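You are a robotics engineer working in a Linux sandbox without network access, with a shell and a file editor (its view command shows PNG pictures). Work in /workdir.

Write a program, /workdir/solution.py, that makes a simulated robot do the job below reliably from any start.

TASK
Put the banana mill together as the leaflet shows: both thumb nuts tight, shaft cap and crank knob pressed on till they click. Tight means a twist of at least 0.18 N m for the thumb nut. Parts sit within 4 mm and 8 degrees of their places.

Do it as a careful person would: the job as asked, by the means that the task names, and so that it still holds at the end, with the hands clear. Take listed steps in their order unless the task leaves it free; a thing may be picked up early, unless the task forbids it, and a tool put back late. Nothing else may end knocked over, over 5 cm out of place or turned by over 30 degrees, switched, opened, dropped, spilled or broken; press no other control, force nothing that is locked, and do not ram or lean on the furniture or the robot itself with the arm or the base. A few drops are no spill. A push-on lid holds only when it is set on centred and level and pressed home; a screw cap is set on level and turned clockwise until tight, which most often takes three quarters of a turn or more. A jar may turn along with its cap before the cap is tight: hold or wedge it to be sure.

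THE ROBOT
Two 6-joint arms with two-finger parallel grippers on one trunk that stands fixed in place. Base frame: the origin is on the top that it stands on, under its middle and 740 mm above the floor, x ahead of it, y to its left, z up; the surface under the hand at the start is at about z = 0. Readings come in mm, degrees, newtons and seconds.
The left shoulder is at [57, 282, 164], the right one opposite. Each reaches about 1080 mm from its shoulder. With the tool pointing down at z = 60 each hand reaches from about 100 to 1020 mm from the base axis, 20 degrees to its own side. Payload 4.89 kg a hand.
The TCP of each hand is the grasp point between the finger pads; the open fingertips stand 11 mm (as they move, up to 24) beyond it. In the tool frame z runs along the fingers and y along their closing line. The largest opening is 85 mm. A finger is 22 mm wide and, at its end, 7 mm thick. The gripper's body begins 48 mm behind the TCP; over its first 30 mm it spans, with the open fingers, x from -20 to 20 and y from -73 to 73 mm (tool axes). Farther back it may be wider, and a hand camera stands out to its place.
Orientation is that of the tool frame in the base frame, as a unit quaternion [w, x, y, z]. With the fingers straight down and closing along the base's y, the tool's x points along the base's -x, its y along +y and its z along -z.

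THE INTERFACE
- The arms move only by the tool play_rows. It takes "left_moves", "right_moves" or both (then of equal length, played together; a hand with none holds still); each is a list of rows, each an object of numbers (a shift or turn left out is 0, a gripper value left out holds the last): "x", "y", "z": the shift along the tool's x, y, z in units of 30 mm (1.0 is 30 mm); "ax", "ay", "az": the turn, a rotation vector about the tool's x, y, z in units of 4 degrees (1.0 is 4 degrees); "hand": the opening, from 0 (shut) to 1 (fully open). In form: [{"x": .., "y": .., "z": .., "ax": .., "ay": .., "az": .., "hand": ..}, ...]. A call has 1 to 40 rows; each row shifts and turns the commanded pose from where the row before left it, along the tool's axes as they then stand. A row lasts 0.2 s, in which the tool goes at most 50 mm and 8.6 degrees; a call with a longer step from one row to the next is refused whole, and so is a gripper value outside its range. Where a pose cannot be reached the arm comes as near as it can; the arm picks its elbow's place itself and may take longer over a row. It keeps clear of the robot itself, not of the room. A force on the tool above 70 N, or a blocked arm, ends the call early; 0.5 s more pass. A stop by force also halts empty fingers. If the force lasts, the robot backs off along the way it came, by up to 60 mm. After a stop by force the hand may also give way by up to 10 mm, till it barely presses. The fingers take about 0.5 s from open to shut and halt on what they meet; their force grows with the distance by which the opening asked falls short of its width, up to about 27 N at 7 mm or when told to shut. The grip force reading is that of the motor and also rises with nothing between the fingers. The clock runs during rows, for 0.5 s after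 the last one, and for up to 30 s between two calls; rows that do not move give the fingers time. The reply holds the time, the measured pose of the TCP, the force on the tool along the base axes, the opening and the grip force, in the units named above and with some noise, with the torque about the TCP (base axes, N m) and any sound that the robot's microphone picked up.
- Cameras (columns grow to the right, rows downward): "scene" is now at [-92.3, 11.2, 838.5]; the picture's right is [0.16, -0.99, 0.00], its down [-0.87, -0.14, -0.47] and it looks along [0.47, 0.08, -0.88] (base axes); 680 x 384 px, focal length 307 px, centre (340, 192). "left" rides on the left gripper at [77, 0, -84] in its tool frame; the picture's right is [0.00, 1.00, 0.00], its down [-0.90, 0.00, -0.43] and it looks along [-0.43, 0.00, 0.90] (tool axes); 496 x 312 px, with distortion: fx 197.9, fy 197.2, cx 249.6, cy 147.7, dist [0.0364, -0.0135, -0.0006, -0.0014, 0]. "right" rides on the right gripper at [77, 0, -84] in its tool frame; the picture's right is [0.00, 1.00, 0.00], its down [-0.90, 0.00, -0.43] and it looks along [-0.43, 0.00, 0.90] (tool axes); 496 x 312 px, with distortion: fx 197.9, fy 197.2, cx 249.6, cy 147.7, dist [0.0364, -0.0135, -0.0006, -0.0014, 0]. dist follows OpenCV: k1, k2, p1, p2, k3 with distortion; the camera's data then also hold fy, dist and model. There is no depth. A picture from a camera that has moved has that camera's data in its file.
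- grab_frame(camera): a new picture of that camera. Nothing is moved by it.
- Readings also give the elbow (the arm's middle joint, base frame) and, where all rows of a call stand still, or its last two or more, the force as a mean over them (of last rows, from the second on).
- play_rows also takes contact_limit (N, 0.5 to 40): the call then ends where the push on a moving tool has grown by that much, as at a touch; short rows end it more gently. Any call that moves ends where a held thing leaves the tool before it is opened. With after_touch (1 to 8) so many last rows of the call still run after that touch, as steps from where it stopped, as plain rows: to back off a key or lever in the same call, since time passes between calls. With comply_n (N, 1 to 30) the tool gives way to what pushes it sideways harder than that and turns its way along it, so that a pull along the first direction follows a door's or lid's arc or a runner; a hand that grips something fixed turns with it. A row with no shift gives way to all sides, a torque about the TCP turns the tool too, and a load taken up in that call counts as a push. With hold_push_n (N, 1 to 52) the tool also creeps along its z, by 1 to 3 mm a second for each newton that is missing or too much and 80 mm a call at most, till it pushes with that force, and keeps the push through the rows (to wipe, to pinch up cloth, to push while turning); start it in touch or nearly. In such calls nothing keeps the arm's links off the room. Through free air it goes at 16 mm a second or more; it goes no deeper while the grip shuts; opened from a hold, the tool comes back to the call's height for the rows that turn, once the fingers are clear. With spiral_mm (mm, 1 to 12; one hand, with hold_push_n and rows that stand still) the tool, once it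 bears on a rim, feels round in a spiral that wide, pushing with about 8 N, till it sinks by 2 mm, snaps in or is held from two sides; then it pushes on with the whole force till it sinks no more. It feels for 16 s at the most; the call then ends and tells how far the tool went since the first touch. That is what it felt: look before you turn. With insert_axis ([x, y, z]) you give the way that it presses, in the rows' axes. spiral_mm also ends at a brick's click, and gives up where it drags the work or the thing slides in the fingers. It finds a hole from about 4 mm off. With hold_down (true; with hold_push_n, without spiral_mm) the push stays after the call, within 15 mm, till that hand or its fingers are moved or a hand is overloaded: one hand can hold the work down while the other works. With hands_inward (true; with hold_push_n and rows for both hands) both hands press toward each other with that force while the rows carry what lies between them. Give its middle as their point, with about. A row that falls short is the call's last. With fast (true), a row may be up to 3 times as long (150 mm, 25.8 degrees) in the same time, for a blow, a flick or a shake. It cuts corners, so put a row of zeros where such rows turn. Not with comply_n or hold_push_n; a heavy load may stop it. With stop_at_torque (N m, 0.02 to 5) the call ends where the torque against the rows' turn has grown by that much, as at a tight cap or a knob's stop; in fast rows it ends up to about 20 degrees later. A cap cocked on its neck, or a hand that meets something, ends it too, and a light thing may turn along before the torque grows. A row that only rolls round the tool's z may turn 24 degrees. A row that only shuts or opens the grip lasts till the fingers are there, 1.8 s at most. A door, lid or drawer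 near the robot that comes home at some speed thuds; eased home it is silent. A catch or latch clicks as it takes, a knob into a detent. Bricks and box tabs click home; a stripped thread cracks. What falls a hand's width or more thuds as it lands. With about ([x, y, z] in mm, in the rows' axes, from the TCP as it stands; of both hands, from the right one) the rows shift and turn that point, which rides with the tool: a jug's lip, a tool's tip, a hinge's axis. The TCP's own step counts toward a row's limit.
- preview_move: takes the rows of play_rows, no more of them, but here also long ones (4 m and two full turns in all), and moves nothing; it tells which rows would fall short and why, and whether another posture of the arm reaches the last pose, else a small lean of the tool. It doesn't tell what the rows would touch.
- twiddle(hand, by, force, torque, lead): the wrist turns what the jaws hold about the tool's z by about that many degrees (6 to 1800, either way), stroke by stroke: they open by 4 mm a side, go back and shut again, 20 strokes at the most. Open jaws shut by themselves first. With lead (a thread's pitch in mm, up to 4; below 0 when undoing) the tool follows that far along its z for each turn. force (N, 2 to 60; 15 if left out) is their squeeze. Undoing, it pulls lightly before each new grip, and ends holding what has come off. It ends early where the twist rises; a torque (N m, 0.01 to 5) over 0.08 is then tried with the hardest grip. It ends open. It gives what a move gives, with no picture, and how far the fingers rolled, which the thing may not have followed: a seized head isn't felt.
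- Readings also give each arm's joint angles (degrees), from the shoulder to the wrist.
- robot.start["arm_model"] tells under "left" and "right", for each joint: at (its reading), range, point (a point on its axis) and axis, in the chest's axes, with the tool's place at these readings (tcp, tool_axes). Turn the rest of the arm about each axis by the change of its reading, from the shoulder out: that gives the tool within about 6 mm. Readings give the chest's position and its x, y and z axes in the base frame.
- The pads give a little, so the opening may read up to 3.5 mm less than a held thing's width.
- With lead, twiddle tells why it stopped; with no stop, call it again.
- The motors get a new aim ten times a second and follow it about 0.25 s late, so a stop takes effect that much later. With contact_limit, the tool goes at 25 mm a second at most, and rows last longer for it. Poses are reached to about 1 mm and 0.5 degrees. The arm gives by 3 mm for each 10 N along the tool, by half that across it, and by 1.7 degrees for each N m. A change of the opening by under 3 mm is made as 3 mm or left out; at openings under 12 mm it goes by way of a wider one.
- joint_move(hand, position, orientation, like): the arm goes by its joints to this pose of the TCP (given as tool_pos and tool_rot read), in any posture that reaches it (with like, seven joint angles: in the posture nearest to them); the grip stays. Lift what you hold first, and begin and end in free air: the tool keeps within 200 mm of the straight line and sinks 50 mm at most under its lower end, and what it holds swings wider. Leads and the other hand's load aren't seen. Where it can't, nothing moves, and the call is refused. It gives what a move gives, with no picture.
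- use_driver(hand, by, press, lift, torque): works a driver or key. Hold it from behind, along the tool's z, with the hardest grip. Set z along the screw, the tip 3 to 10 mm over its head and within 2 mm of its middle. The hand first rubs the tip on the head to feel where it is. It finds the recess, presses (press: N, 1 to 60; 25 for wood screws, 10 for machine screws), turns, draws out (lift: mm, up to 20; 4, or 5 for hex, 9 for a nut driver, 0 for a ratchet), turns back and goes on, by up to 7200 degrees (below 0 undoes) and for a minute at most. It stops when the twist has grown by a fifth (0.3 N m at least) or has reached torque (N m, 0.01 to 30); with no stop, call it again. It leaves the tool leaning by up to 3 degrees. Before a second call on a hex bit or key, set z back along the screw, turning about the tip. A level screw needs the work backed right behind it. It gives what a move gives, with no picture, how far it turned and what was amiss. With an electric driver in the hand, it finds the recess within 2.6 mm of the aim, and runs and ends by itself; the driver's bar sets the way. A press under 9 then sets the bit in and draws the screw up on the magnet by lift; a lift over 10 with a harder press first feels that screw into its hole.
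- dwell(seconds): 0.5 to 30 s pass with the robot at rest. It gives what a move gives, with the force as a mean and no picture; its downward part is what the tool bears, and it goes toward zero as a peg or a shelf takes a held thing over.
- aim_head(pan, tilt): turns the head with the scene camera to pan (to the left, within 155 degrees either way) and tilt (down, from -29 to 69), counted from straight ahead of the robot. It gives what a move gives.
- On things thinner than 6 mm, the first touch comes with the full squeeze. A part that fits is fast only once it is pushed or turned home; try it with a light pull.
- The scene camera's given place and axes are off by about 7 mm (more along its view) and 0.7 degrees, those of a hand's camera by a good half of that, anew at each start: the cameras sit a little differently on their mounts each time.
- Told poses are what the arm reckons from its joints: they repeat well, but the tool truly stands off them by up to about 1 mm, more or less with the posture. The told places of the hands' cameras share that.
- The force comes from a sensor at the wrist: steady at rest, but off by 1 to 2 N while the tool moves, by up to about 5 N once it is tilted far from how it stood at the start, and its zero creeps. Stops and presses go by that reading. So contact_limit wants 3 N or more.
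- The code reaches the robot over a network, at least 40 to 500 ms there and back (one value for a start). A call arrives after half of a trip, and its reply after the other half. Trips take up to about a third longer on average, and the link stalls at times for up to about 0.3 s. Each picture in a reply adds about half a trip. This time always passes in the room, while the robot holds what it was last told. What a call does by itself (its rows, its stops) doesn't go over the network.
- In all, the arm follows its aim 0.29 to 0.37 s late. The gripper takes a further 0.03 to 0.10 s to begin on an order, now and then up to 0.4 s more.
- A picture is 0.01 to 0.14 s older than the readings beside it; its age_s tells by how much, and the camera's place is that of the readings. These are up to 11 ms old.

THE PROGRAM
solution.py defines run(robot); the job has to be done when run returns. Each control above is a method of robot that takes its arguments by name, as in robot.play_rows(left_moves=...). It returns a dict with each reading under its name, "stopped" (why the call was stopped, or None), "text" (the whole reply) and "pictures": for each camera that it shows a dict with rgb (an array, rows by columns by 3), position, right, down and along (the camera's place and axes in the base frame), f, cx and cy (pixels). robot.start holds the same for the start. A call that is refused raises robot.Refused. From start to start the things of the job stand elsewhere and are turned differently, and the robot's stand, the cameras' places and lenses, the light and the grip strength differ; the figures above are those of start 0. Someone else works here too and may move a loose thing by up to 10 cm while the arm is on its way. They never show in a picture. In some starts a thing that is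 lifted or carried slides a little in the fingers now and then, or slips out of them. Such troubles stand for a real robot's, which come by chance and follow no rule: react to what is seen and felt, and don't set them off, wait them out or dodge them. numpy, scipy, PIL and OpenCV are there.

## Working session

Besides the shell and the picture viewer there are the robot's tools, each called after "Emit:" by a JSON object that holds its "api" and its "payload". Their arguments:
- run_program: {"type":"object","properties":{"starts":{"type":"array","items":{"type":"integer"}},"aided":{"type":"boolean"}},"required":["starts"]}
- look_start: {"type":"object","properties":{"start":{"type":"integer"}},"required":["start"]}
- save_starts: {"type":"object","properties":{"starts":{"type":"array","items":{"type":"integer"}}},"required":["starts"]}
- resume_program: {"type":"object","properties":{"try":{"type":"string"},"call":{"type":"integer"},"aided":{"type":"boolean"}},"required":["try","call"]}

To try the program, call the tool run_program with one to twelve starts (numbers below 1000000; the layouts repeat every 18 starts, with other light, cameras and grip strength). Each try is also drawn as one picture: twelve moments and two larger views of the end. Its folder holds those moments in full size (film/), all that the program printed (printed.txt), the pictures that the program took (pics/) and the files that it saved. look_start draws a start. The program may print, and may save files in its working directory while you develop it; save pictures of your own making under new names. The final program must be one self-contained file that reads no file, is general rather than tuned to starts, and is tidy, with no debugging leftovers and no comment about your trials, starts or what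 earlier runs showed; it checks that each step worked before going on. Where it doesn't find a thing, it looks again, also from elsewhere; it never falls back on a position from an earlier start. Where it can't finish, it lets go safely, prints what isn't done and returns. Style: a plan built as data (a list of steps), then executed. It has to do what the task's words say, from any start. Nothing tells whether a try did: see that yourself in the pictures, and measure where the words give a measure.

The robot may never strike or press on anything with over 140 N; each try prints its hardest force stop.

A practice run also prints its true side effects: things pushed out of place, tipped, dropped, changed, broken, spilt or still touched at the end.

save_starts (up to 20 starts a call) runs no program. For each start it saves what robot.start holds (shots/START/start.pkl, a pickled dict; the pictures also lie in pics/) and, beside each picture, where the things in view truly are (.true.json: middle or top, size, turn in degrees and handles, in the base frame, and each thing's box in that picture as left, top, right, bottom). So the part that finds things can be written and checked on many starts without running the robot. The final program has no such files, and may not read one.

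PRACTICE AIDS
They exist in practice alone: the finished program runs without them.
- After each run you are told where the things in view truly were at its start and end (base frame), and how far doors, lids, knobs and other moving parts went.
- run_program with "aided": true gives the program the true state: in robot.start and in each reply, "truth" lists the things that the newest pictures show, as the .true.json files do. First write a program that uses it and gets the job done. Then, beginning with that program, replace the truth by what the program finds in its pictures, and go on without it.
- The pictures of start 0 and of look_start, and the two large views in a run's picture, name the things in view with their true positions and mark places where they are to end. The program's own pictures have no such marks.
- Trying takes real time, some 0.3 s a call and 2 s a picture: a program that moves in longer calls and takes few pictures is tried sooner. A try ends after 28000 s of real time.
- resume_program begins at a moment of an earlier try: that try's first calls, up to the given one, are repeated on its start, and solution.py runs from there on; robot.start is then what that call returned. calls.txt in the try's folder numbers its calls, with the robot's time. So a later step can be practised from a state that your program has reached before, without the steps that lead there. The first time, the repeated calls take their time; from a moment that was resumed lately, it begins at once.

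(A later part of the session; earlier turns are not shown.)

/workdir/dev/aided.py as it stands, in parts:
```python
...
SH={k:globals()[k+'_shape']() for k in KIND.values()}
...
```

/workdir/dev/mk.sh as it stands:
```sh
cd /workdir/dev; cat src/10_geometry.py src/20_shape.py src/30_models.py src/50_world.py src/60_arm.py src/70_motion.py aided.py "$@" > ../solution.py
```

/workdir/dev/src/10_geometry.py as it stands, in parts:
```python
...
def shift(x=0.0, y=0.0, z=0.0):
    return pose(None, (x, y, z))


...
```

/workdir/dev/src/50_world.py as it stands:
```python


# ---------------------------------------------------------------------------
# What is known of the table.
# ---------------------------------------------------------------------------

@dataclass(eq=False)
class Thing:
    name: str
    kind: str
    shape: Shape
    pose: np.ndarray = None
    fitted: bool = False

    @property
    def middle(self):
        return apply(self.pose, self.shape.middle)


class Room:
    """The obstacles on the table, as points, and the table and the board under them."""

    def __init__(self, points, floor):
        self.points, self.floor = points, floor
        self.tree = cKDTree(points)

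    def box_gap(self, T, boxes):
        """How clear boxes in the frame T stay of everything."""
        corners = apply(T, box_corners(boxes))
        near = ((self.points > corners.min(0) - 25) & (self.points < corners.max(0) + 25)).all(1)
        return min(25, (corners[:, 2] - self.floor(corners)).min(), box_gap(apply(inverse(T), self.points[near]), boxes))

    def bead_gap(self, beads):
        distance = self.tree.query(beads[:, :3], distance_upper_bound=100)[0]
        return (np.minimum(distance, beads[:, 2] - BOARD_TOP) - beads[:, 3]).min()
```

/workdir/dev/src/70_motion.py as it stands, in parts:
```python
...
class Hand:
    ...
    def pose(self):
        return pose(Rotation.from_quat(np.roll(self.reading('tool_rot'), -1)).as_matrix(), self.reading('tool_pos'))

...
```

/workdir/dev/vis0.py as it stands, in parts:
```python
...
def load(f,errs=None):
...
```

```bash
cd /workdir/dev; cat phys.py e8.py e9.py vis0.py meas.py calib3.py mont.py fake.py
```

```text
np.set_printoptions(precision=1,suppress=True,linewidth=170)
SEAT={'cup':shift(z=15),'hopper':shift(z=60),'sieve':shift(z=87.5),'paddle':shift(z=90.5),'sleeve':shift(-68,0,89),'sleeve2':shift(68,0,89),'bridge':shift(z=132),
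 'nut':shift(-68,0,140),'nut2':shift(68,0,140),'crank':shift(z=140),'cap':shift(z=156),'knob':shift(40,0,148)}
ENTRY={'cup':5,'hopper':69,'sieve':37,'paddle':22,'sleeve':65,'bridge':33,'nut':14,'crank':25,'cap':9,'knob':16}
# pinch point, width, bite, yaws, symmetric turns
GR={'cup':((0,0,30),56,12,range(0,360,15)),'hopper':((0,43.9,52),3.2,12,(0,180)),'sieve':((0,0,15),12,7,range(0,360,15)),'paddle':((0,0,56),10,6,range(30,390,60)),
 'sleeve':((0,0,30),18,10,range(0,360,15)),'bridge':((0,0,4),26,4,(0,180)),'nut':((0,0,9.5),26.8,6,range(0,360,15)),'crank':((0,0,6),24.4,3.5,(0,180)),'cap':((0,0,8),19,5,range(0,360,15)),'knob':((0,0,21),23,2,range(0,360,15))}
SYM={'hopper':(0,180),'paddle':(0,120,240),'bridge':(0,180),'crank':(0,)}
def plan(c,t,hands,tilts=(0,15,-15,30,-30,45,-45),target=None,lying=False):
    P,w,bite,yaws=GR[t.kind]; room=c.world.room(t); best=None
    seat=target if target is not None else c.world.things['base'].pose@SEAT[t.name]
    for h in hands:
        others=h.obstacles()
        for tilt in tilts:
            for yaw in yaws:
              for side in ((0,180) if t.kind=='hopper' else (0,)):
                G=turn(Z,side)@shift(*P)@turn(Z,yaw)@turn(Y,tilt)@DOWN@shift(z=bite-fingertip(w)); T=t.pose@G
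                if lying and abs(T[2,1])>0.05: continue
                j=h.arm.solve(T)
                if j is None or T[2,2]>-0.5: continue
                g=min(room.box_gap(T,hand_boxes(x)) for x in (w,w+16))
                if g<1 or not h.arm_is_clear(j,room,others) or not h.arm_is_clear(h.arm.solve(T@shift(z=-60)),room,others): continue
                for s in SYM.get(t.kind,range(0,360,15)):
                    S=seat@turn(Z,s); U=S@G; j2=h.arm.solve(U)
                    if j2 is None: continue
                    cost=abs(tilt)*(0 if lying else 1)+abs(j[5])/20+abs(j2[5])/20+(abs(j2[4]-90)+abs(j[4]-90))/10
                    if best and cost-10>best[0]: continue
                    g2=min(room.box_gap(U,hand_boxes(x)[1:4]) for x in (w,w+12)); g2=min(g2,room.box_gap(U,hand_boxes(w+12)[5:]))
                    cost-=min(g2,10)
                    if g2<2 or room.box_gap(U,hand_boxes(w+12))<0.5 or not h.arm_is_clear(j2,room,others): continue
                    if best is None or cost<best[0]: best=(cost,h,G,S,tilt,yaw,s,g,g2)
    print(t.name,best and (best[1].name,np.array(best[4:])))
    return best[1:4]
def info(c,h,tag):
    r=c.readings; print(' ',tag,'t',r['time_s'],'p',np.array(h.reading('tool_pos')),'F',np.array(h.reading('force')),'M',h.reading('moment'),'w',h.reading('width'),h.reading('gripper_force'),[l for l in r['text'].split('\n') if 'ound' in l or 'click' in l])
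def pick(c,h,t,G):
    w=GR[t.kind][1]; T=t.pose@G
    h.travel(T@shift(z=-60),w+16); c.snap(h,t.name+'_hover'); h.line(T,20); h.settle(T); info(c,h,'at')
    h.play([h.aim]*2,0); info(c,h,'shut'); h.load,h.grip=t,inverse(h.pose)@t.pose
    h.line(moved(h.aim,(0,0,60)),20); c.call('dwell',seconds=0.6); info(c,h,'lifted'); print('   mean',h.reading('mean force')); c.snap(h,t.name+'_held')
def put(c,h,t,S,entry=None,limit=5,off=(0,0,0)):
    U=moved(S@inverse(h.grip),off); e=ENTRY[t.kind] if entry is None else entry
    h.travel(moved(U,(0,0,e+35))); A=moved(U,(0,0,e+5)); h.line(A,15); h.settle(A); c.snap(h,t.name+'_over'); info(c,h,'over')
    st=h.play(h.straight(moved(U,(0,0,-4)),2.5),contact_limit=limit); info(c,h,'down'); print('   above seat',(h.pose[:3,3]-U[:3,3]))
    return U
def drop(c,h,t,S):
    h.play([h.aim]*2,GR[t.kind][1]+12); info(c,h,'open'); t.pose=S; h.load=None
    h.line(h.aim@shift(z=-70),20); c.snap(h,t.name+'_after')
    for x in c.readings['truth']:
        if KIND.get(x['name']) in (t.kind,'base'): print('   ',x['name'],x['centre'],x['yaw'],x['tilt'])
def resume(robot,done):
    robot.start['truth']=None
    if 'arm_model' not in robot.start: robot.start.update({k:v for k,v in pickle.load(open('/workdir/shots/0/start.pkl','rb')).items() if k not in robot.start and k!='truth'})
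    robot.start['pictures']=pickle.load(open('/workdir/shots/0/start.pkl','rb'))['pictures']
    c=Cell(robot); th=c.world.things; th['base'].pose=moved(th['base'].pose,(-0.3,-0.2,0))
    for n,p,y in (("hopper",(443.2,381.65,16),-108.6),('paddle',(492.4,20.4,16),-93),('crank',(193.2,95.3,0),-83.6),('sieve',(292.3,480,16),0),('nut',(386.4,-258.7,16),0),('cap',(497.3,80.2,16),0),('sleeve2',(410.4,-199.8,16),0),('cup',(175.3,304.6,0),0)): th[n].pose=shift(*p)@turn(Z,y)
    th['knob'].pose=shift(309.7,5.1,25.9)@turn(Z,-67)@turn(Y,86.5)
    for n in done: th[n].pose=th['base'].pose@SEAT[n]
    return c,th,c.hands['left'],c.hands['right']
def truth_pose(c,t,near):
    xs=[x for x in c.readings['truth'] or [] if KIND.get(x['name'])==t.kind]
    if not xs: return None
    x=min(xs,key=lambda x:np.linalg.norm(np.array(x['centre'])-apply(near,t.shape.middle)))
    yaw=x['yaw'] if t.kind in SYM else heading(near[:3,0])
    mid=np.array([6.5,0,37]) if t.kind=='paddle' else t.shape.middle
    print('   truth',x['centre'],x['yaw'],x['tilt'])
    if t.kind=='knob': return moved(near,np.array(x['centre'])-apply(near,mid))
    return shift(*x['centre'])@turn(Z,yaw)@shift(*-mid)
def settle(h,goal):
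    for i in range(3):
        e=goal[:3,3]-h.pose[:3,3]; print('     err',e,spin_of(goal@inverse(h.pose)))
        if np.hypot(*e[:2])<0.45 or i==2: return
        h.aim=h.pose; h.line(goal)
def pick(c,h,t,G):
    w=GR[t.kind][1]
    for k in range(3):
        T=t.pose@G
        h.travel(T@shift(z=-60),w+14); c.snap(h,t.name+'_hover'); h.line(T,20); settle(h,T); info(c,h,'at')
        h.play([h.aim]*2,0); info(c,h,'shut'); h.load,h.grip=t,inverse(h.pose)@t.pose
        st=h.line(moved(h.aim,(0,0,60)),15); c.snap(h,t.name+'_held')
        if not st and h.width>w-3.5: return
        h.load=None; h.set_width(w+14); t.pose=truth_pose(c,t,t.pose)
def put(c,h,t,S,entry=None,limit=5,extra=-4,spiral=True):
    U=S@inverse(h.grip); e=ENTRY[t.kind] if entry is None else entry
    h.travel(moved(U,(0,0,e+35))); A=moved(U,(0,0,e+8)); h.line(A,15); c.snap(h,t.name+'_over')
    P=truth_pose(c,t,h.pose@h.grip); d=inverse(h.pose@h.grip)@P; print('   slid',d[:3,3],spin_of(d))
    if np.linalg.norm(d[:3,3])>1.3 or abs(spin_of(d)[2])>1: h.grip=inverse(h.pose)@P; U=S@inverse(h.grip)
    A=moved(U,(0,0,e+4)); h.line(A); settle(h,A); info(c,h,'over'); c.snap(h,t.name+'_over2')
    st=h.play(h.straight(moved(U,(0,0,extra)),3),contact_limit=limit); info(c,h,'down'); print('   above seat',(h.pose[:3,3]-U[:3,3]))
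    if spiral and h.pose[2,3]-U[2,3]>e-3:
        c.snap(h,t.name+'_stuck')
        h.play([h.aim]*3,hold_push_n=8,spiral_mm=4,insert_axis=[float(x) for x in -h.aim[2,:3]]); print([l for l in c.readings['text'].split('\n') if not l.startswith(('left','right','chest','head'))]); print('   above seat',(h.pose[:3,3]-U[:3,3]))
        if h.pose[2,3]-U[2,3]>3:
            h.play(h.straight(moved(h.aim,(0,0,U[2,3]+extra-h.aim[2,3])),3),contact_limit=limit);  print('   above seat',(h.pose[:3,3]-U[:3,3]))
        if h.pose[2,3]-U[2,3]>e-3: raise Trouble('stuck')
    return U
def txt(c): print('   TXT',[l for l in c.readings['text'].split('\n') if not l.startswith(('left','right','chest','head','truth','time_s'))])
def press(c,h,t,S,top,yaw=0):
    h.set_width(0); P=apply(S,(0,0,top)); room=c.world.room()
    for yaw in (0,45,-45,90,-90,135,-135,180):
        T=shift(*P)@turn(Z,yaw)@DOWN@shift(z=-fingertip(0))
        if h.route(moved(T,(0,0,25)),room): break
    h.travel(moved(T,(0,0,25))); c.snap(h,t.name+'_pre')
    h.play(h.straight(moved(T,(0,0,-3)),3),contact_limit=4); print('touch',h.pose[2,3]-T[2,3]); txt(c)
    for f in (8,15,25,35,50):
        h.play([h.aim]*5,hold_push_n=f); print(f,h.pose[2,3]-T[2,3],h.reading('force')); txt(c)
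        if 'click' in c.readings['text']: break
    h.line(moved(T,(0,0,60))); c.snap(h,t.name+'_pressed'); truth_pose(c,t,S)
def run(robot):
    c,th,L,R=resume(robot,[])
    t=th['knob']; S=t.pose=th['crank'].pose@shift(40,0,8); press(c,R,t,S,32)
    t=th['cap']; S=th['paddle'].pose@shift(z=65); h,G,S=plan(c,t,[R],target=S,tilts=(0,)); pick(c,h,t,G); put(c,h,t,S,limit=4,spiral=False); txt(c); drop(c,h,t,S); press(c,h,t,S,16)
def blind_room():
    return Room(np.array([[0,0,-999.]]),lambda p: np.clip(185+(p[:,0]-560)*0.8,185,275))
def vantage(h,room,tgt,dist,yaws,tilts):
    best=[]
    for yaw in yaws:
        for tilt in tilts:
            T=view_pose(tgt,yaw,tilt,dist,-10); j=h.arm.solve(T)
            if j is None or room.box_gap(T,h.boxes())<10 or not h.arm_is_clear(j,room,h.obstacles()): continue
            best.append((abs(tilt)*2+np.abs(j-h.joints).max()*0.3+abs(wrap(yaw-yaws[0]))*0.3,yaw,tilt,T))
    for cost,yaw,tilt,T in sorted(best,key=lambda b:b[0]):
        if h.route(T,room) is not None: return T,yaw,tilt
    return None,None,None
def run(robot):
    c=Cell(robot); L,R=c.hands['left'],c.hands['right']; real=c.world.room; br=blind_room()
    c.world.room=lambda *a: br
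    pickle.dump(robot.start,open('start.pkl','wb'))
    b=c.world.things['base'].pose[:3,3]+[0,0,15]
    for h in sorted((L,R),key=lambda h:-h.pose[1,3]*h.arm.side): park(h)
    for h,tg in ((L,((200,440),(440,440),(440,180),(200,180))),(R,((200,-340),(440,-340),(440,-80),(200,-80)))):
        for k,p in enumerate(tg):
            for dist in (320,360):
                T,yaw,tilt=vantage(h,br,(*p,16),dist,[0,30,-30,60,-60,90,-90,120,-120],(0,-15,15,-30,-45))
                if T is not None: break
            print(h.name,p,dist,yaw,tilt)
            if T is not None: h.travel(T); c.snap(h,'sur_%s%d'%(h.name[0],k))
        for k,(yaw,tilt,dist,row) in enumerate(((0,0,310,-8),(80,25,330,-5),(-80,0,300,-18),(0,-25,330,0))):
            try_view(c,h,'cal_%s%d'%(h.name[0],k),b,yaw,tilt,dist,row)
        c.world.room=lambda *a: Room(np.concatenate([c.world.fixed,apply(c.world.things['base'].pose,SH['base'].cloud)]),lambda p:np.full(len(p),95.))
        for k,(yaw,tilt,dist,row) in enumerate(((20,30,230,-10),)):
            try_view(c,h,'cal_%s%d'%(h.name[0],k+4),b,yaw,tilt,dist,row)
        park(h)
        c.world.room=lambda *a: br
exec(open('/workdir/dev/viz.py').read())
np.set_printoptions(precision=2,suppress=True,linewidth=160)
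class View:
    def __init__(s,pic,err=None):
        s.rgb=pic['rgb']; s.image=s.rgb.astype(np.float32)
        u,_,vt=np.linalg.svd(np.column_stack([pic['right'],pic['down'],pic['along']]))
        s.told=pose(u@vt,pic['position']); s.err=np.eye(4) if err is None else err
        s.focal=np.array([pic['f'],pic.get('fy',pic['f'])]); s.centre=np.array([pic['cx'],pic['cy']])-0.5
        s.dist=np.array(pic.get('dist',np.zeros(5)),float)
    @property
    def T(s): return s.told@s.err
    def project(s,P):
        q=apply(inverse(s.T),P); z=np.maximum(q[...,2],1); x=q[...,0]/z; y=q[...,1]/z
        r2=np.minimum(x*x+y*y,3); k1,k2,p1,p2,k3=s.dist; k=1+r2*(k1+r2*(k2+r2*k3))
        return np.stack([x*k+2*p1*x*y+p2*(r2+2*x*x),y*k+p1*(r2+2*y*y)+2*p2*x*y],-1)*s.focal+s.centre
    def ray(s,uv):
        p=cv2.undistortPoints(((np.asarray(uv,float).reshape(-1,1,2)-s.centre)/s.focal),np.eye(3),s.dist)[:,0]
        return unit(np.column_stack([p,np.ones(len(p))])@s.T[:3,:3].T)
def load(f,errs=None):
    d=pickle.load(open(f,'rb')); v=View(d['pic']); st=d['state']
    if 'cam' in d: v.cam=d['cam']
    else:
        import json
        for j in glob.glob(os.path.dirname(f)+'/pics/*.json'):
            if np.allclose(json.load(open(j)).get('position',0),d['pic']['position']): v.cam=j.split('_')[-1][:-5]
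    if errs: v.err=errs[v.cam]
    v.state=st; v.name=os.path.basename(f)[:-4]
    if 'left_tool_pos' in st: v.tools={h:pose(Rotation.from_quat(np.roll(st[h+'_tool_rot'],-1)).as_matrix(),st[h+'_tool_pos']) for h in ('left','right')}
    return v
def visible(shape,T,v):
    eye=apply(inverse(T),v.T[:3,3]); e=shape.edges; d=eye-e[:,0]
    a=np.einsum('ij,ij->i',d,e[:,2])>0; b=np.einsum('ij,ij->i',d,e[:,3])>0
    idx=np.flatnonzero((a!=b)|(shape.sharp&a&b))
    p=e[idx,0]+0.5*unit(e[idx,2]+e[idx,3])+0.5*unit(d[idx])
    idx=idx[~hidden(eye,p,shape.triangles)]
    return idx,(a!=b)[idx]
def match(shape,T,v,reach):
    idx,out=visible(shape,T,v); P=apply(T,shape.edges[idx,0]); uv=v.project(P)
    t=v.project(P+unit(shape.edges[idx,1])@T[:3,:3].T*0.1)-uv; n=unit(t[:,::-1]*(1,-1))
    ok=(uv>3).all(1)&(uv<np.array(v.rgb.shape[1::-1])-4).all(1)
    idx,P,uv,n=idx[ok],P[ok],uv[ok],n[ok]
    st=np.arange(-reach-1.5,reach+1.51,0.5); g=(uv[:,None]+st[None,:,None]*n[:,None]).astype(np.float32)
    pr=cv2.remap(v.image,g[...,0],g[...,1],cv2.INTER_CUBIC,borderMode=cv2.BORDER_REPLICATE)
    gr=np.linalg.norm(pr[:,2:]-pr[:,:-2],axis=2); m=gr[:,1:-1]; s=st[2:-2]
    pk=(m>=gr[:,:-2])&(m>gr[:,2:])&(m>8)
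    sc=np.where(pk,np.sqrt(m)*np.exp(-0.5*(s/reach)**2*2),0); k=sc.argmax(1); i=np.arange(len(k))
    l,c,r=gr[i,k],gr[i,k+1],gr[i,k+2]; off=s[k]+0.5*0.5*(l-r)/np.minimum(l-2*c+r,-1e-6)
    good=sc[i,k]>0
    return idx[good],P[good],uv[good],n[good],off[good],c[good]
def overlay(v,items,sc=4,margin=12,box=None,gam=1):
    pts=[]
    for shape,T in items:
        idx,_=visible(shape,T,v); pts.append(v.project(apply(T,shape.edges[idx,0])))
    pts=np.concatenate(pts)
    if box is None:
        c=(pts.min(0)+pts.max(0))/2; h=(pts.max(0)-pts.min(0)).max()/2+margin
    else: c,h=np.array(box[:2]),box[2]
    size=sc if sc>50 else int(2*h*sc); k=size/(2*h)
    M=np.array([[k,0,size/2-k*c[0]],[0,k,size/2-k*c[1]]])
    im=cv2.warpAffine((255*(v.rgb[:,:,::-1]/255.)**gam).astype(np.uint8),M,(size,size),flags=cv2.INTER_CUBIC)
    for p in pts@M[:,:2].T+M[:,2]:
        if np.abs(p).max()<5000: cv2.circle(im,(int(p[0]*16),int(p[1]*16)),16,(255,0,255),-1,cv2.LINE_AA,4)
    cv2.putText(im,getattr(v,'name',''),(4,14),0,0.5,(0,255,255),1)
    return im
def sheet(ims,cols,out='/workdir/pics/m.png'):
    ims=list(ims)
    while len(ims)%cols: ims.append(ims[0]*0)
    cv2.imwrite(out,np.vstack([np.hstack(ims[i:i+cols]) for i in range(0,len(ims),cols)]))
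def step6(d): return shift(*d[:3])@spin(d[3:])
exec(open('/workdir/dev/vis0.py').read()); exec(open('/workdir/dev/src/30_models.py').read())
from scipy.optimize import least_squares
E=pickle.load(open('/workdir/dev/err2.pkl','rb'))
def views(pat,run='006_start0'): return [load(f,E) for f in sorted(glob.glob(f'/workdir/runs/{run}/{pat}*.pkl'))]
def fitpose(shape,T,V,reaches=(6,4,3,2,2),dof=(0,1,5)):
    for reach in reaches:
        Ms=[match(shape,T,v,reach) for v in V]
        def TT(x):
            d=np.zeros(6); d[list(dof)]=x; return moved(T@spin(d[3:]),d[:3])
        def res(x):
            return np.concatenate([np.einsum('ij,ij->i',v.project(apply(TT(x),shape.edges[m[0],0]))-m[2],m[3])-m[4] for v,m in zip(V,Ms)])
        r=least_squares(res,np.zeros(len(dof)),loss='cauchy',f_scale=0.7); T=TT(r.x)
    return T
def raw(v,c,h,size=520,gam=0.8):
    return overlay(v,[(Shape().box((0,.01),(0,.01),(0,.01),'x').finish(),shift(9999,0,0))],size,box=(*v.project(np.array(c,float)),h),gam=gam)
import builtins
_rec=[None,0]
def round(x):
    if _rec[0] is None: return builtins.round(x)
    L=_rec[0]
    if _rec[1]>=len(L): L.append(builtins.round(x))
    _rec[1]+=1; return L[_rec[1]-1]
def fitshape(make,P,free,T,V,reaches=(4,3,2,2,1.5),dof=(0,1,5),sd=3):
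    P=dict(P); P0=dict(P); _rec[0]=[]
    def mk(P): _rec[1]=0; return make(**P)
    for reach in reaches:
        s=mk(P); Ms=[match(s,T,v,reach) for v in V]
        D=[]
        for k in free:
            Q=dict(P); Q[k]+=0.1; D.append((mk(Q).edges[:,0]-s.edges[:,0])/0.1)
        D=np.array(D); n=len(free)
        def TT(x):
            d=np.zeros(6); d[list(dof)]=x[n:]; return moved(T@spin(d[3:]),d[:3])
        def res(x):
            e=s.edges[:,0]+np.tensordot(x[:n],D,1)
            return np.concatenate([np.einsum('ij,ij->i',v.project(apply(TT(x),e[m[0]]))-m[2],m[3])-m[4] for v,m in zip(V,Ms)]+[(x[:n]+[P[k]-P0[k] for k in free])/sd])
        r=least_squares(res,np.zeros(n+len(dof)),loss='cauchy',f_scale=0.6); T=TT(r.x)
        for k,d in zip(free,r.x): P[k]+=d
    s=mk(P); _rec[0]=None
    print({k:builtins.round(float(v),2) for k,v in P.items()},T[:3,3],heading(T[:3,0]).round(1),np.median(abs(r.fun)).round(2))
    return s,T
MOUNT=pickle.load(open('/workdir/dev/mount0.pkl','rb'))
def views2(pat,run):
    V=views(pat,run)
    for v in V: v.told=v.tools[v.cam]@MOUNT[v.cam]; v.err=np.eye(4)
    return V
exec(open('meas.py').read())
import sys
V=views('cal')
np.set_printoptions(precision=4); print(pickle.load(open('/workdir/runs/006_start0/cal_l05.pkl','rb'))['pic']['right']); np.set_printoptions(precision=2)
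NOM=shift(76.85,0,-84.55)@spin([-19.95,-19.98,88.39])
for v in V: v.told=v.tools[v.cam]@NOM
s=Shape(2.5).box((-90,90),(-50,50),(3,15),'cream').finish(); T0=shift(375,120,16)@turn(Z,-90)
x=np.zeros(12+8+2)
for i,h in enumerate(('left','right')): x[6*i:6*i+3]=E[h][:3,3]; x[6*i+3:6*i+6]=spin_of(E[h])
def setp(x):
    for v in V:
        i=0 if v.cam=='left' else 1; v.err=step6(x[6*i:6*i+6])
def TT(x,v):
    i=0 if v.cam=='left' else 1; return moved(T0,x[12+4*i:15+4*i])@turn(Z,x[15+4*i])
def pts(x,i): return s.edges[i,0]*[1+x[20]/90,1+x[20]/50,1]
for reach in (4,3,2,2,1.5):
    setp(x); Ms=[]
    for v in V:
        idx,P,uv,n,off,c=match(s,TT(x,v),v,reach); vi,vo=visible(s,TT(x,v),v); o=np.isin(idx,vi[vo])&(s.edges[idx,0,2]>14)
        o&=~hidden(v.T[:3,3],P,apply(v.tools[v.cam],boxes_shape(hand_boxes(v.state[v.cam+'_width'])[:9]).triangles))
        Ms.append((idx[o],(uv+n*off[:,None])[o],n[o]))
    def res(x):
        setp(x); return np.concatenate([np.einsum('ij,ij->i',v.project(apply(TT(x,v),pts(x,i)))-t,n) for v,(i,t,n) in zip(V,Ms)])
    r=least_squares(res,x,loss='cauchy',f_scale=0.4); x=r.x
print(reach,x[:6],x[6:12],x[12:],np.median(abs(r.fun)))
setp(x)
for v,(i,t,n) in zip(V,Ms):
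    r=np.einsum('ij,ij->i',v.project(apply(TT(x,v),pts(x,i)))-t,n); w=abs(r)<1
    print(v.name,len(r),np.median(abs(r)).round(2),np.linalg.lstsq(n[w],r[w],rcond=None)[0])
pickle.dump({'left':NOM@step6(x[:6]),'right':NOM@step6(x[6:12])},open('mount0.pkl','wb'))
# fingers
for cam in ('left','right'):
  for w in (85,45,20):
    U=[v for v in V if v.cam==cam and abs(v.state[cam+'_width']-w)<4]
    for v in U: v.told=NOM
    def make(a,b,tip,back,x1,x0,dy):
        s=Shape(1.5)
        s.box((x0,x1),(dy+a,dy+b),(back,tip),'k'); s.box((x0,x1),(dy-b,dy-a),(back,tip),'k'); return s
    ww=np.mean([v.state[cam+'_width'] for v in U])
    P=dict(a=ww/2,b=ww/2+7,tip=fingertip(ww)-1,back=fingertip(ww)-37.5,x1=11,x0=-11,dy=0)
    print(cam,ww,fingertip(ww),end=' ')
    s_,T=fitshape(make,P,['a','b','tip','back','dy'],np.eye(4),U,dof=(),reaches=(4,3,2,2))
import sys,pickle,numpy as np,cv2,glob,os
# usage: mont.py out cols scale files...
out,cols,sc=sys.argv[1],int(sys.argv[2]),float(sys.argv[3]); ims=[]
for f in sys.argv[4:]:
    if f.endswith('.pkl'): im=pickle.load(open(f,'rb'))['pic']['rgb'][:,:,::-1]
    else: im=cv2.imread(f)
    im=np.ascontiguousarray(im)
    im=cv2.resize(im,(int(496*sc),int(312*sc)),interpolation=cv2.INTER_CUBIC if sc>=1 else cv2.INTER_AREA)
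    cv2.putText(im,os.path.basename(f)[:-4],(4,14),0,0.5,(0,255,255),1); ims.append(im)
while len(ims)%cols: ims.append(ims[0]*0)
cv2.imwrite(out,np.vstack([np.hstack(ims[i:i+cols]) for i in range(0,len(ims),cols)]))
class Fake:
    """kinematic stand-in"""
    class Refused(Exception): pass
    def __init__(s,n):
        s.start=pickle.load(open(f'/workdir/shots/{n}/start.pkl','rb')); s.arms={h:Arm(h,s.start) for h in ('left','right')}; s.r=dict(s.start); s.rows=0
        if not s.start.get('truth') or 1:
            import json,glob
            tr={}
            for f in glob.glob(f'/workdir/shots/{n}/pics/*.true.json'):
                d=json.load(open(f)); d=d['things'] if isinstance(d,dict) else d
                for t in d: tr[(t['name'],tuple(t['centre']))]=t
            s.start['truth']=list(tr.values())
        s.T={h:pose(Rotation.from_quat(np.roll(s.start[h+'_tool_rot'],-1)).as_matrix(),s.start[h+'_tool_pos']) for h in s.arms}
    def play_rows(s,**k):
        for h in s.arms:
            for r in k.get(h+'_moves',[]):
                s.T[h]=s.T[h]@shift(r['x']*30,r['y']*30,r['z']*30)@spin([4*r['ax'],4*r['ay'],4*r['az']]); s.rows+=1
            s.r[h+'_tool_pos']=s.T[h][:3,3]; s.r[h+'_tool_rot']=np.roll(Rotation.from_matrix(s.T[h][:3,:3]).as_quat(),1); s.r[h+'_joint angles']=np.insert(s.arms[h].solve(s.T[h]),2,0)
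        return dict(s.r,stopped=None)
    def grab_frame(s,camera): return s.start
```

```bash
cd /workdir; ls runs; ls runs/013_start1; cat all_truth.txt 2>/dev/null | head -40; ls dev/all_truth.txt; python3 -c "
import pickle
d=pickle.load(open('runs/013_start1/sur_l0.pkl','rb'))
print(d.keys()); print({k:(v if k!='rgb' else v.shape) for k,v in d['pic'].items()}); print(d['state'].keys()); print(d['state']['truth'][:3])
d=pickle.load(open('runs/013_start1/start.pkl','rb')); print(d.keys()); print({k:(v if k!='rgb' else v.shape) for k,v in d['pictures']['scene'].items()})
"
```

```text
002_start8
003_start8
004_start0
005_start0
006_start0
007_start0
008_start0
009_start0
010_start0
011_start0
012_start0
013_start1
013_start2
013_start3
013_start4
013_start5
013_start6
013_start7
013_start8
013_start9
cal_l0.pkl
cal_l1.pkl
cal_l2.pkl
cal_l3.pkl
cal_l4.pkl
cal_r0.pkl
cal_r1.pkl
cal_r2.pkl
cal_r3.pkl
cal_r4.pkl
calls.txt
film
film.png
pics
printed.txt
solution.py
start.pkl
sur_l0.pkl
sur_l1.pkl
sur_l2.pkl
sur_l3.pkl
sur_r0.pkl
sur_r1.pkl
sur_r2.pkl
sur_r3.pkl
--- 0 [487.3, 277.9, 304.6] [551.8, -103.2, 272.3] [9.4, 61.7] [-0.1, -0.2, 164.1] [-92.3  11.2 838.5] 306.7
   yellow catch cup   [175.0, 304.0, 20.0] [56.0, 56.0, 40.0] 131.0 0 [0.0, 40.0] 
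   mill hopper        [443.0, 382.0, 48.0] [162.0, 91.0, 64.0] -109.0 0 [16.0, 80.0] 
   sieve plate        [292.0, 480.0, 28.0] [83.0, 83.0, 24.0] 73.0 0 [16.0, 40.0] 
   masher paddle      [492.0, 14.0, 53.0] [65.0, 75.0, 74.0] -93.0 0 [16.0, 90.0] 
   spacer sleeve      [522.0, -147.0, 38.0] [18.0, 18.0, 43.0] 131.0 0 [16.0, 59.0] 
   spacer sleeve      [410.0, -200.0, 38.0] [18.0, 18.0, 43.0] -175.0 0 [16.0, 59.0] 
   bridge bar         [260.0, 120.0, 30.0] [164.0, 26.0, 8.0] -90.0 0 [26.0, 34.0] 
   mill crank         [195.0, 77.0, 12.0] [58.0, 25.0, 24.0] -84.0 0 [0.0, 24.0] 
   thumb nut          [386.0, -259.0, 24.0] [27.0, 27.0, 15.0] -164.0 0 [16.0, 31.0] 
   thumb nut          [363.0, -212.0, 24.0] [27.0, 27.0, 15.0] -112.0 0 [16.0, 31.0] 
   shaft cap          [497.0, 80.0, 24.0] [19.0, 19.0, 16.0] -16.0 0 [16.0, 32.0] 
   crank knob         [315.0, -10.0, 27.0] [23.0, 23.0, 32.0] 113.0 87 [15.0, 39.0] 
   mill leaflet       [647.0, 120.0, 133.0] [420.0, 193.0, 265.0] -90.0 0 [0.0, 265.0] 
   mill base          [375.0, 120.0, 93.0] [180.0, 100.0, 154.0] -90.0 0 [16.0, 170.0] 
   green prep board   [375.0, 120.0, 15.0] [800.0, 330.0, 30.0] -90.0 0 [0.0, 30.0] 
--- 1 [616.8, 89.4, 286.3] [613.0, -468.3, 305.5] [-12.4, 56.0] [0.2, 0.0, 164.2] [-86.2 -16.3 845.7] 260.1
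   yellow catch cup   [161.0, 90.0, 20.0] [56.0, 56.0, 40.0] 167.0 0 [0.0, 40.0] 
   mill hopper        [417.0, 340.0, 48.0] [162.0, 91.0, 64.0] 68.0 0 [16.0, 80.0] 
   sieve plate        [250.0, 279.0, 28.0] [83.0, 83.0, 24.0] 21.0 0 [16.0, 40.0] 
   masher paddle      [418.0, -132.0, 53.0] [65.0, 75.0, 74.0] -33.0 0 [16.0, 90.0] 
   spacer sleeve      [415.0, -217.0, 38.0] [18.0, 18.0, 43.0] -122.0 0 [16.0, 59.0] 
   spacer sleeve      [527.0, -339.0, 38.0] [18.0, 18.0, 43.0] 172.0 0 [16.0, 59.0] 
   bridge bar         [260.0, 20.0, 30.0] [164.0, 26.0, 8.0] -90.0 0 [26.0, 34.0] 
   mill crank         [289.0, -211.0, 28.0] [58.0, 25.0, 24.0] 30.0 0 [16.0, 40.0] 
   thumb nut          [340.0, -330.0, 24.0] [27.0, 27.0, 15.0] 128.0 0 [16.0, 31.0] 
   thumb nut          [472.0, -396.0, 13.0] [27.0, 27.0, 15.0] 2.0 90 [-3.0, 30.0] 
   crank knob         [217.0, -206.0, 27.0] [23.0, 23.0, 32.0] 14.0 87 [15.0, 39.0] 
   mill leaflet       [647.0, 20.0, 133.0] [420.0, 193.0, 265.0] -90.0 0 [0.0, 265.0] 
   mill base          [375.0, 20.0, 93.0] [180.0, 100.0, 154.0] -90.0 0 [16.0, 170.0] 
   green prep board   [375.0, 20.0, 15.0] [800.0, 330.0, 30.0] -90.0 0 [0.0, 30.0] 
--- 2 [598.4, 311.4, 293.0] [468.2, -80.0, 366.2] [6.3, 62.7] [0.2, 0.0, 164.0] [-93.1   7.3 837.3] 302.6
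   yellow catch cup   [162.0, 257.0, 20.0] [56.0, 56.0, 40.0] -120.0 0 [0.0, 40.0] 
   mill hopper        [448.0, 426.0, 48.0] [162.0, 91.0, 64.0] -95.0 0 [16.0, 80.0] 
   sieve plate        [311.0, 300.0, 28.0] [83.0, 83.0, 24.0] 119.0 0 [16.0, 40.0] 
   masher paddle      [489.0, -4.0, 53.0] [65.0, 75.0, 74.0] 96.0 0 [16.0, 90.0] 
   spacer sleeve      [526.0, -259.0, 38.0] [18.0, 18.0, 43.0] -2.0 0 [16.0, 59.0] 
   spacer sleeve      [417.0, -242.0, 38.0] [18.0, 18.0, 43.0] -118.0 0 [16.0, 59.0] 
   bridge bar         [260.0, 120.0, 30.0] [164.0, 26.0, 8.0] -90.0 0 [26.0, 34.0] 
   mill crank         [175.0, 181.0, 10.0] [58.0, 25.0, 24.0] -118.0 90 [-5.0, 26.0] 
dict_keys(['pic', 'cam', 'state'])
{'position': array([198.1, 440.2, 336.5]), 'right': array([-3.4e-03,  1.0e+00, -5.0e-04]), 'down': array([0.9828, 0.0034, 0.1847]), 'along': array([ 1.847e-01,  2.000e-04, -9.828e-01]), 'f': 197.9, 'cx': 249.6, 'cy': 147.7, 'fy': 197.2, 'dist': array([ 0.0364, -0.0135, -0.0006, -0.0014,  0.    ]), 'model': 'radial', 'age_s': 0.103, 'rgb': (312, 496, 3)}
dict_keys(['stopped', 'text', 'time_s', 'left_tool_pos', 'left_tool_rot', 'left_force', 'left_moment', 'left_width', 'left_gripper_force', 'left_joint angles', 'left_elbow', 'right_tool_pos', 'right_tool_rot', 'right_force', 'right_moment', 'right_width', 'right_gripper_force', 'right_joint angles', 'right_elbow', 'chest position', 'chest axes', 'head pan, tilt', 'truth', 'arm_model', "right joints allow a turn about the tool's z of", "left joints allow a turn about the tool's z of"])
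[{'name': 'yellow catch cup', 'centre': [161.0, 90.0, 20.0], 'size': [56.0, 56.0, 40.0], 'yaw': 167.0, 'tilt': 0, 'foot_top_z': [0.0, 40.0]}, {'name': 'mill hopper', 'centre': [417.0, 340.0, 48.0], 'size': [162.0, 91.0, 64.0], 'yaw': 68.0, 'tilt': 0, 'foot_top_z': [16.0, 80.0]}, {'name': 'sieve plate', 'centre': [250.0, 279.0, 28.0], 'size': [83.0, 83.0, 24.0], 'yaw': 21.0, 'tilt': 0, 'foot_top_z': [16.0, 40.0]}]
dict_keys(['stopped', 'text', 'time_s', 'left_tool_pos', 'left_tool_rot', 'left_force', 'left_moment', 'left_width', 'left_gripper_force', 'left_joint angles', 'left_elbow', 'right_tool_pos', 'right_tool_rot', 'right_force', 'right_moment', 'right_width', 'right_gripper_force', 'right_joint angles', 'right_elbow', 'chest position', 'chest axes', 'head pan, tilt', 'truth', 'pictures', 'arm_model'])
{'position': array([-86.2, -16.3, 845.7]), 'right': array([-0.2153, -0.9765,  0.    ]), 'down': array([-0.8095,  0.1785, -0.5594]), 'along': array([ 0.5463, -0.1204, -0.8289]), 'f': 260.1, 'cx': 340.0, 'cy': 192.0, 'age_s': 0.104, 'rgb': (384, 680, 3)}ls: cannot access 'dev/all_truth.txt': No such file or directory
```

```bash
cd /workdir/dev; python3 - <<'E'
s=open('e9.py').read()
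s=s.replace("    b=c.world.things['base'].pose[:3,3]+[0,0,15]\n","    if 'base' not in c.world.things: c.world.things['base']=Thing('base','base',SH['base'],c.world.board@shift(z=16))\n    b=c.world.things['base'].pose[:3,3]+[0,0,15]\n").replace("            print(h.name,p,dist,yaw,tilt)\n","")
open('e9.py','w').write(s)
E
cat /workdir/runs/013_start4/printed.txt | tail -5; bash mk.sh e9.py; python3 mont.py /workdir/pics/m.png 4 0.9 /workdir/runs/013_start1/sur_*.pkl /workdir/runs/013_start3/sur_*.pkl; grep -A16 -- '--- 4 ' /workdir/all_truth.txt
```

```text
  File "solution.py", line 697, in run
    b=c.world.things['base'].pose[:3,3]+[0,0,15]
      ~~~~~~~~~~~~~~^^^^^^^^
KeyError: 'base'
--- 4 [676.6, 404.4, 269.9] [627.6, -212.8, 283.0] [27.1, 57.3] [0.1, -0.1, 164.0] [-94.1  33.7 843.8] 299.0
   yellow catch cup   [193.0, 259.0, 30.0] [56.0, 56.0, 40.0] -59.0 28 [-6.0, 66.0] 
   mill hopper        [453.0, 398.0, 48.0] [162.0, 91.0, 64.0] 117.0 0 [16.0, 80.0] 
   masher paddle      [420.0, -49.0, 53.0] [65.0, 75.0, 74.0] -88.0 0 [16.0, 90.0] 
   spacer sleeve      [524.0, -212.0, 38.0] [18.0, 18.0, 43.0] 79.0 0 [16.0, 59.0] 
   spacer sleeve      [428.0, -229.0, 38.0] [18.0, 18.0, 43.0] 0.0 0 [16.0, 59.0] 
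   bridge bar         [260.0, 120.0, 30.0] [164.0, 26.0, 8.0] -90.0 0 [26.0, 34.0] 
   mill crank         [173.0, -125.0, 10.0] [58.0, 25.0, 24.0] 122.0 90 [-5.0, 26.0] 
   thumb nut          [347.0, -273.0, 24.0] [27.0, 27.0, 15.0] -179.0 0 [16.0, 31.0] 
   thumb nut          [330.0, -230.0, 24.0] [27.0, 27.0, 15.0] -174.0 0 [16.0, 31.0] 
   shaft cap          [472.0, 62.0, 24.0] [19.0, 19.0, 16.0] -162.0 0 [16.0, 32.0] 
   crank knob         [259.0, -108.0, 27.0] [23.0, 23.0, 32.0] -17.0 85 [10.0, 43.0] 
   mill leaflet       [647.0, 120.0, 133.0] [420.0, 193.0, 265.0] -90.0 0 [0.0, 265.0] 
--- 5 [553.2, 275.5, 274.7] [502.1, -250.3, 362.1] [3.5, 62.2] [-0.1, -0.0, 164.0] [-92.1   4.1 837.9] 282.7
   yellow catch cup   [173.0, 57.0, 20.0] [56.0, 56.0, 40.0] 159.0 0 [0.0, 40.0] 
   mill hopper        [440.0, 355.0, 48.0] [162.0, 91.0, 64.0] 7.0 0 [16.0, 80.0] 
   sieve plate        [247.0, 346.0, 28.0] [83.0, 83.0, 24.0] 25.0 0 [16.0, 40.0] 
```

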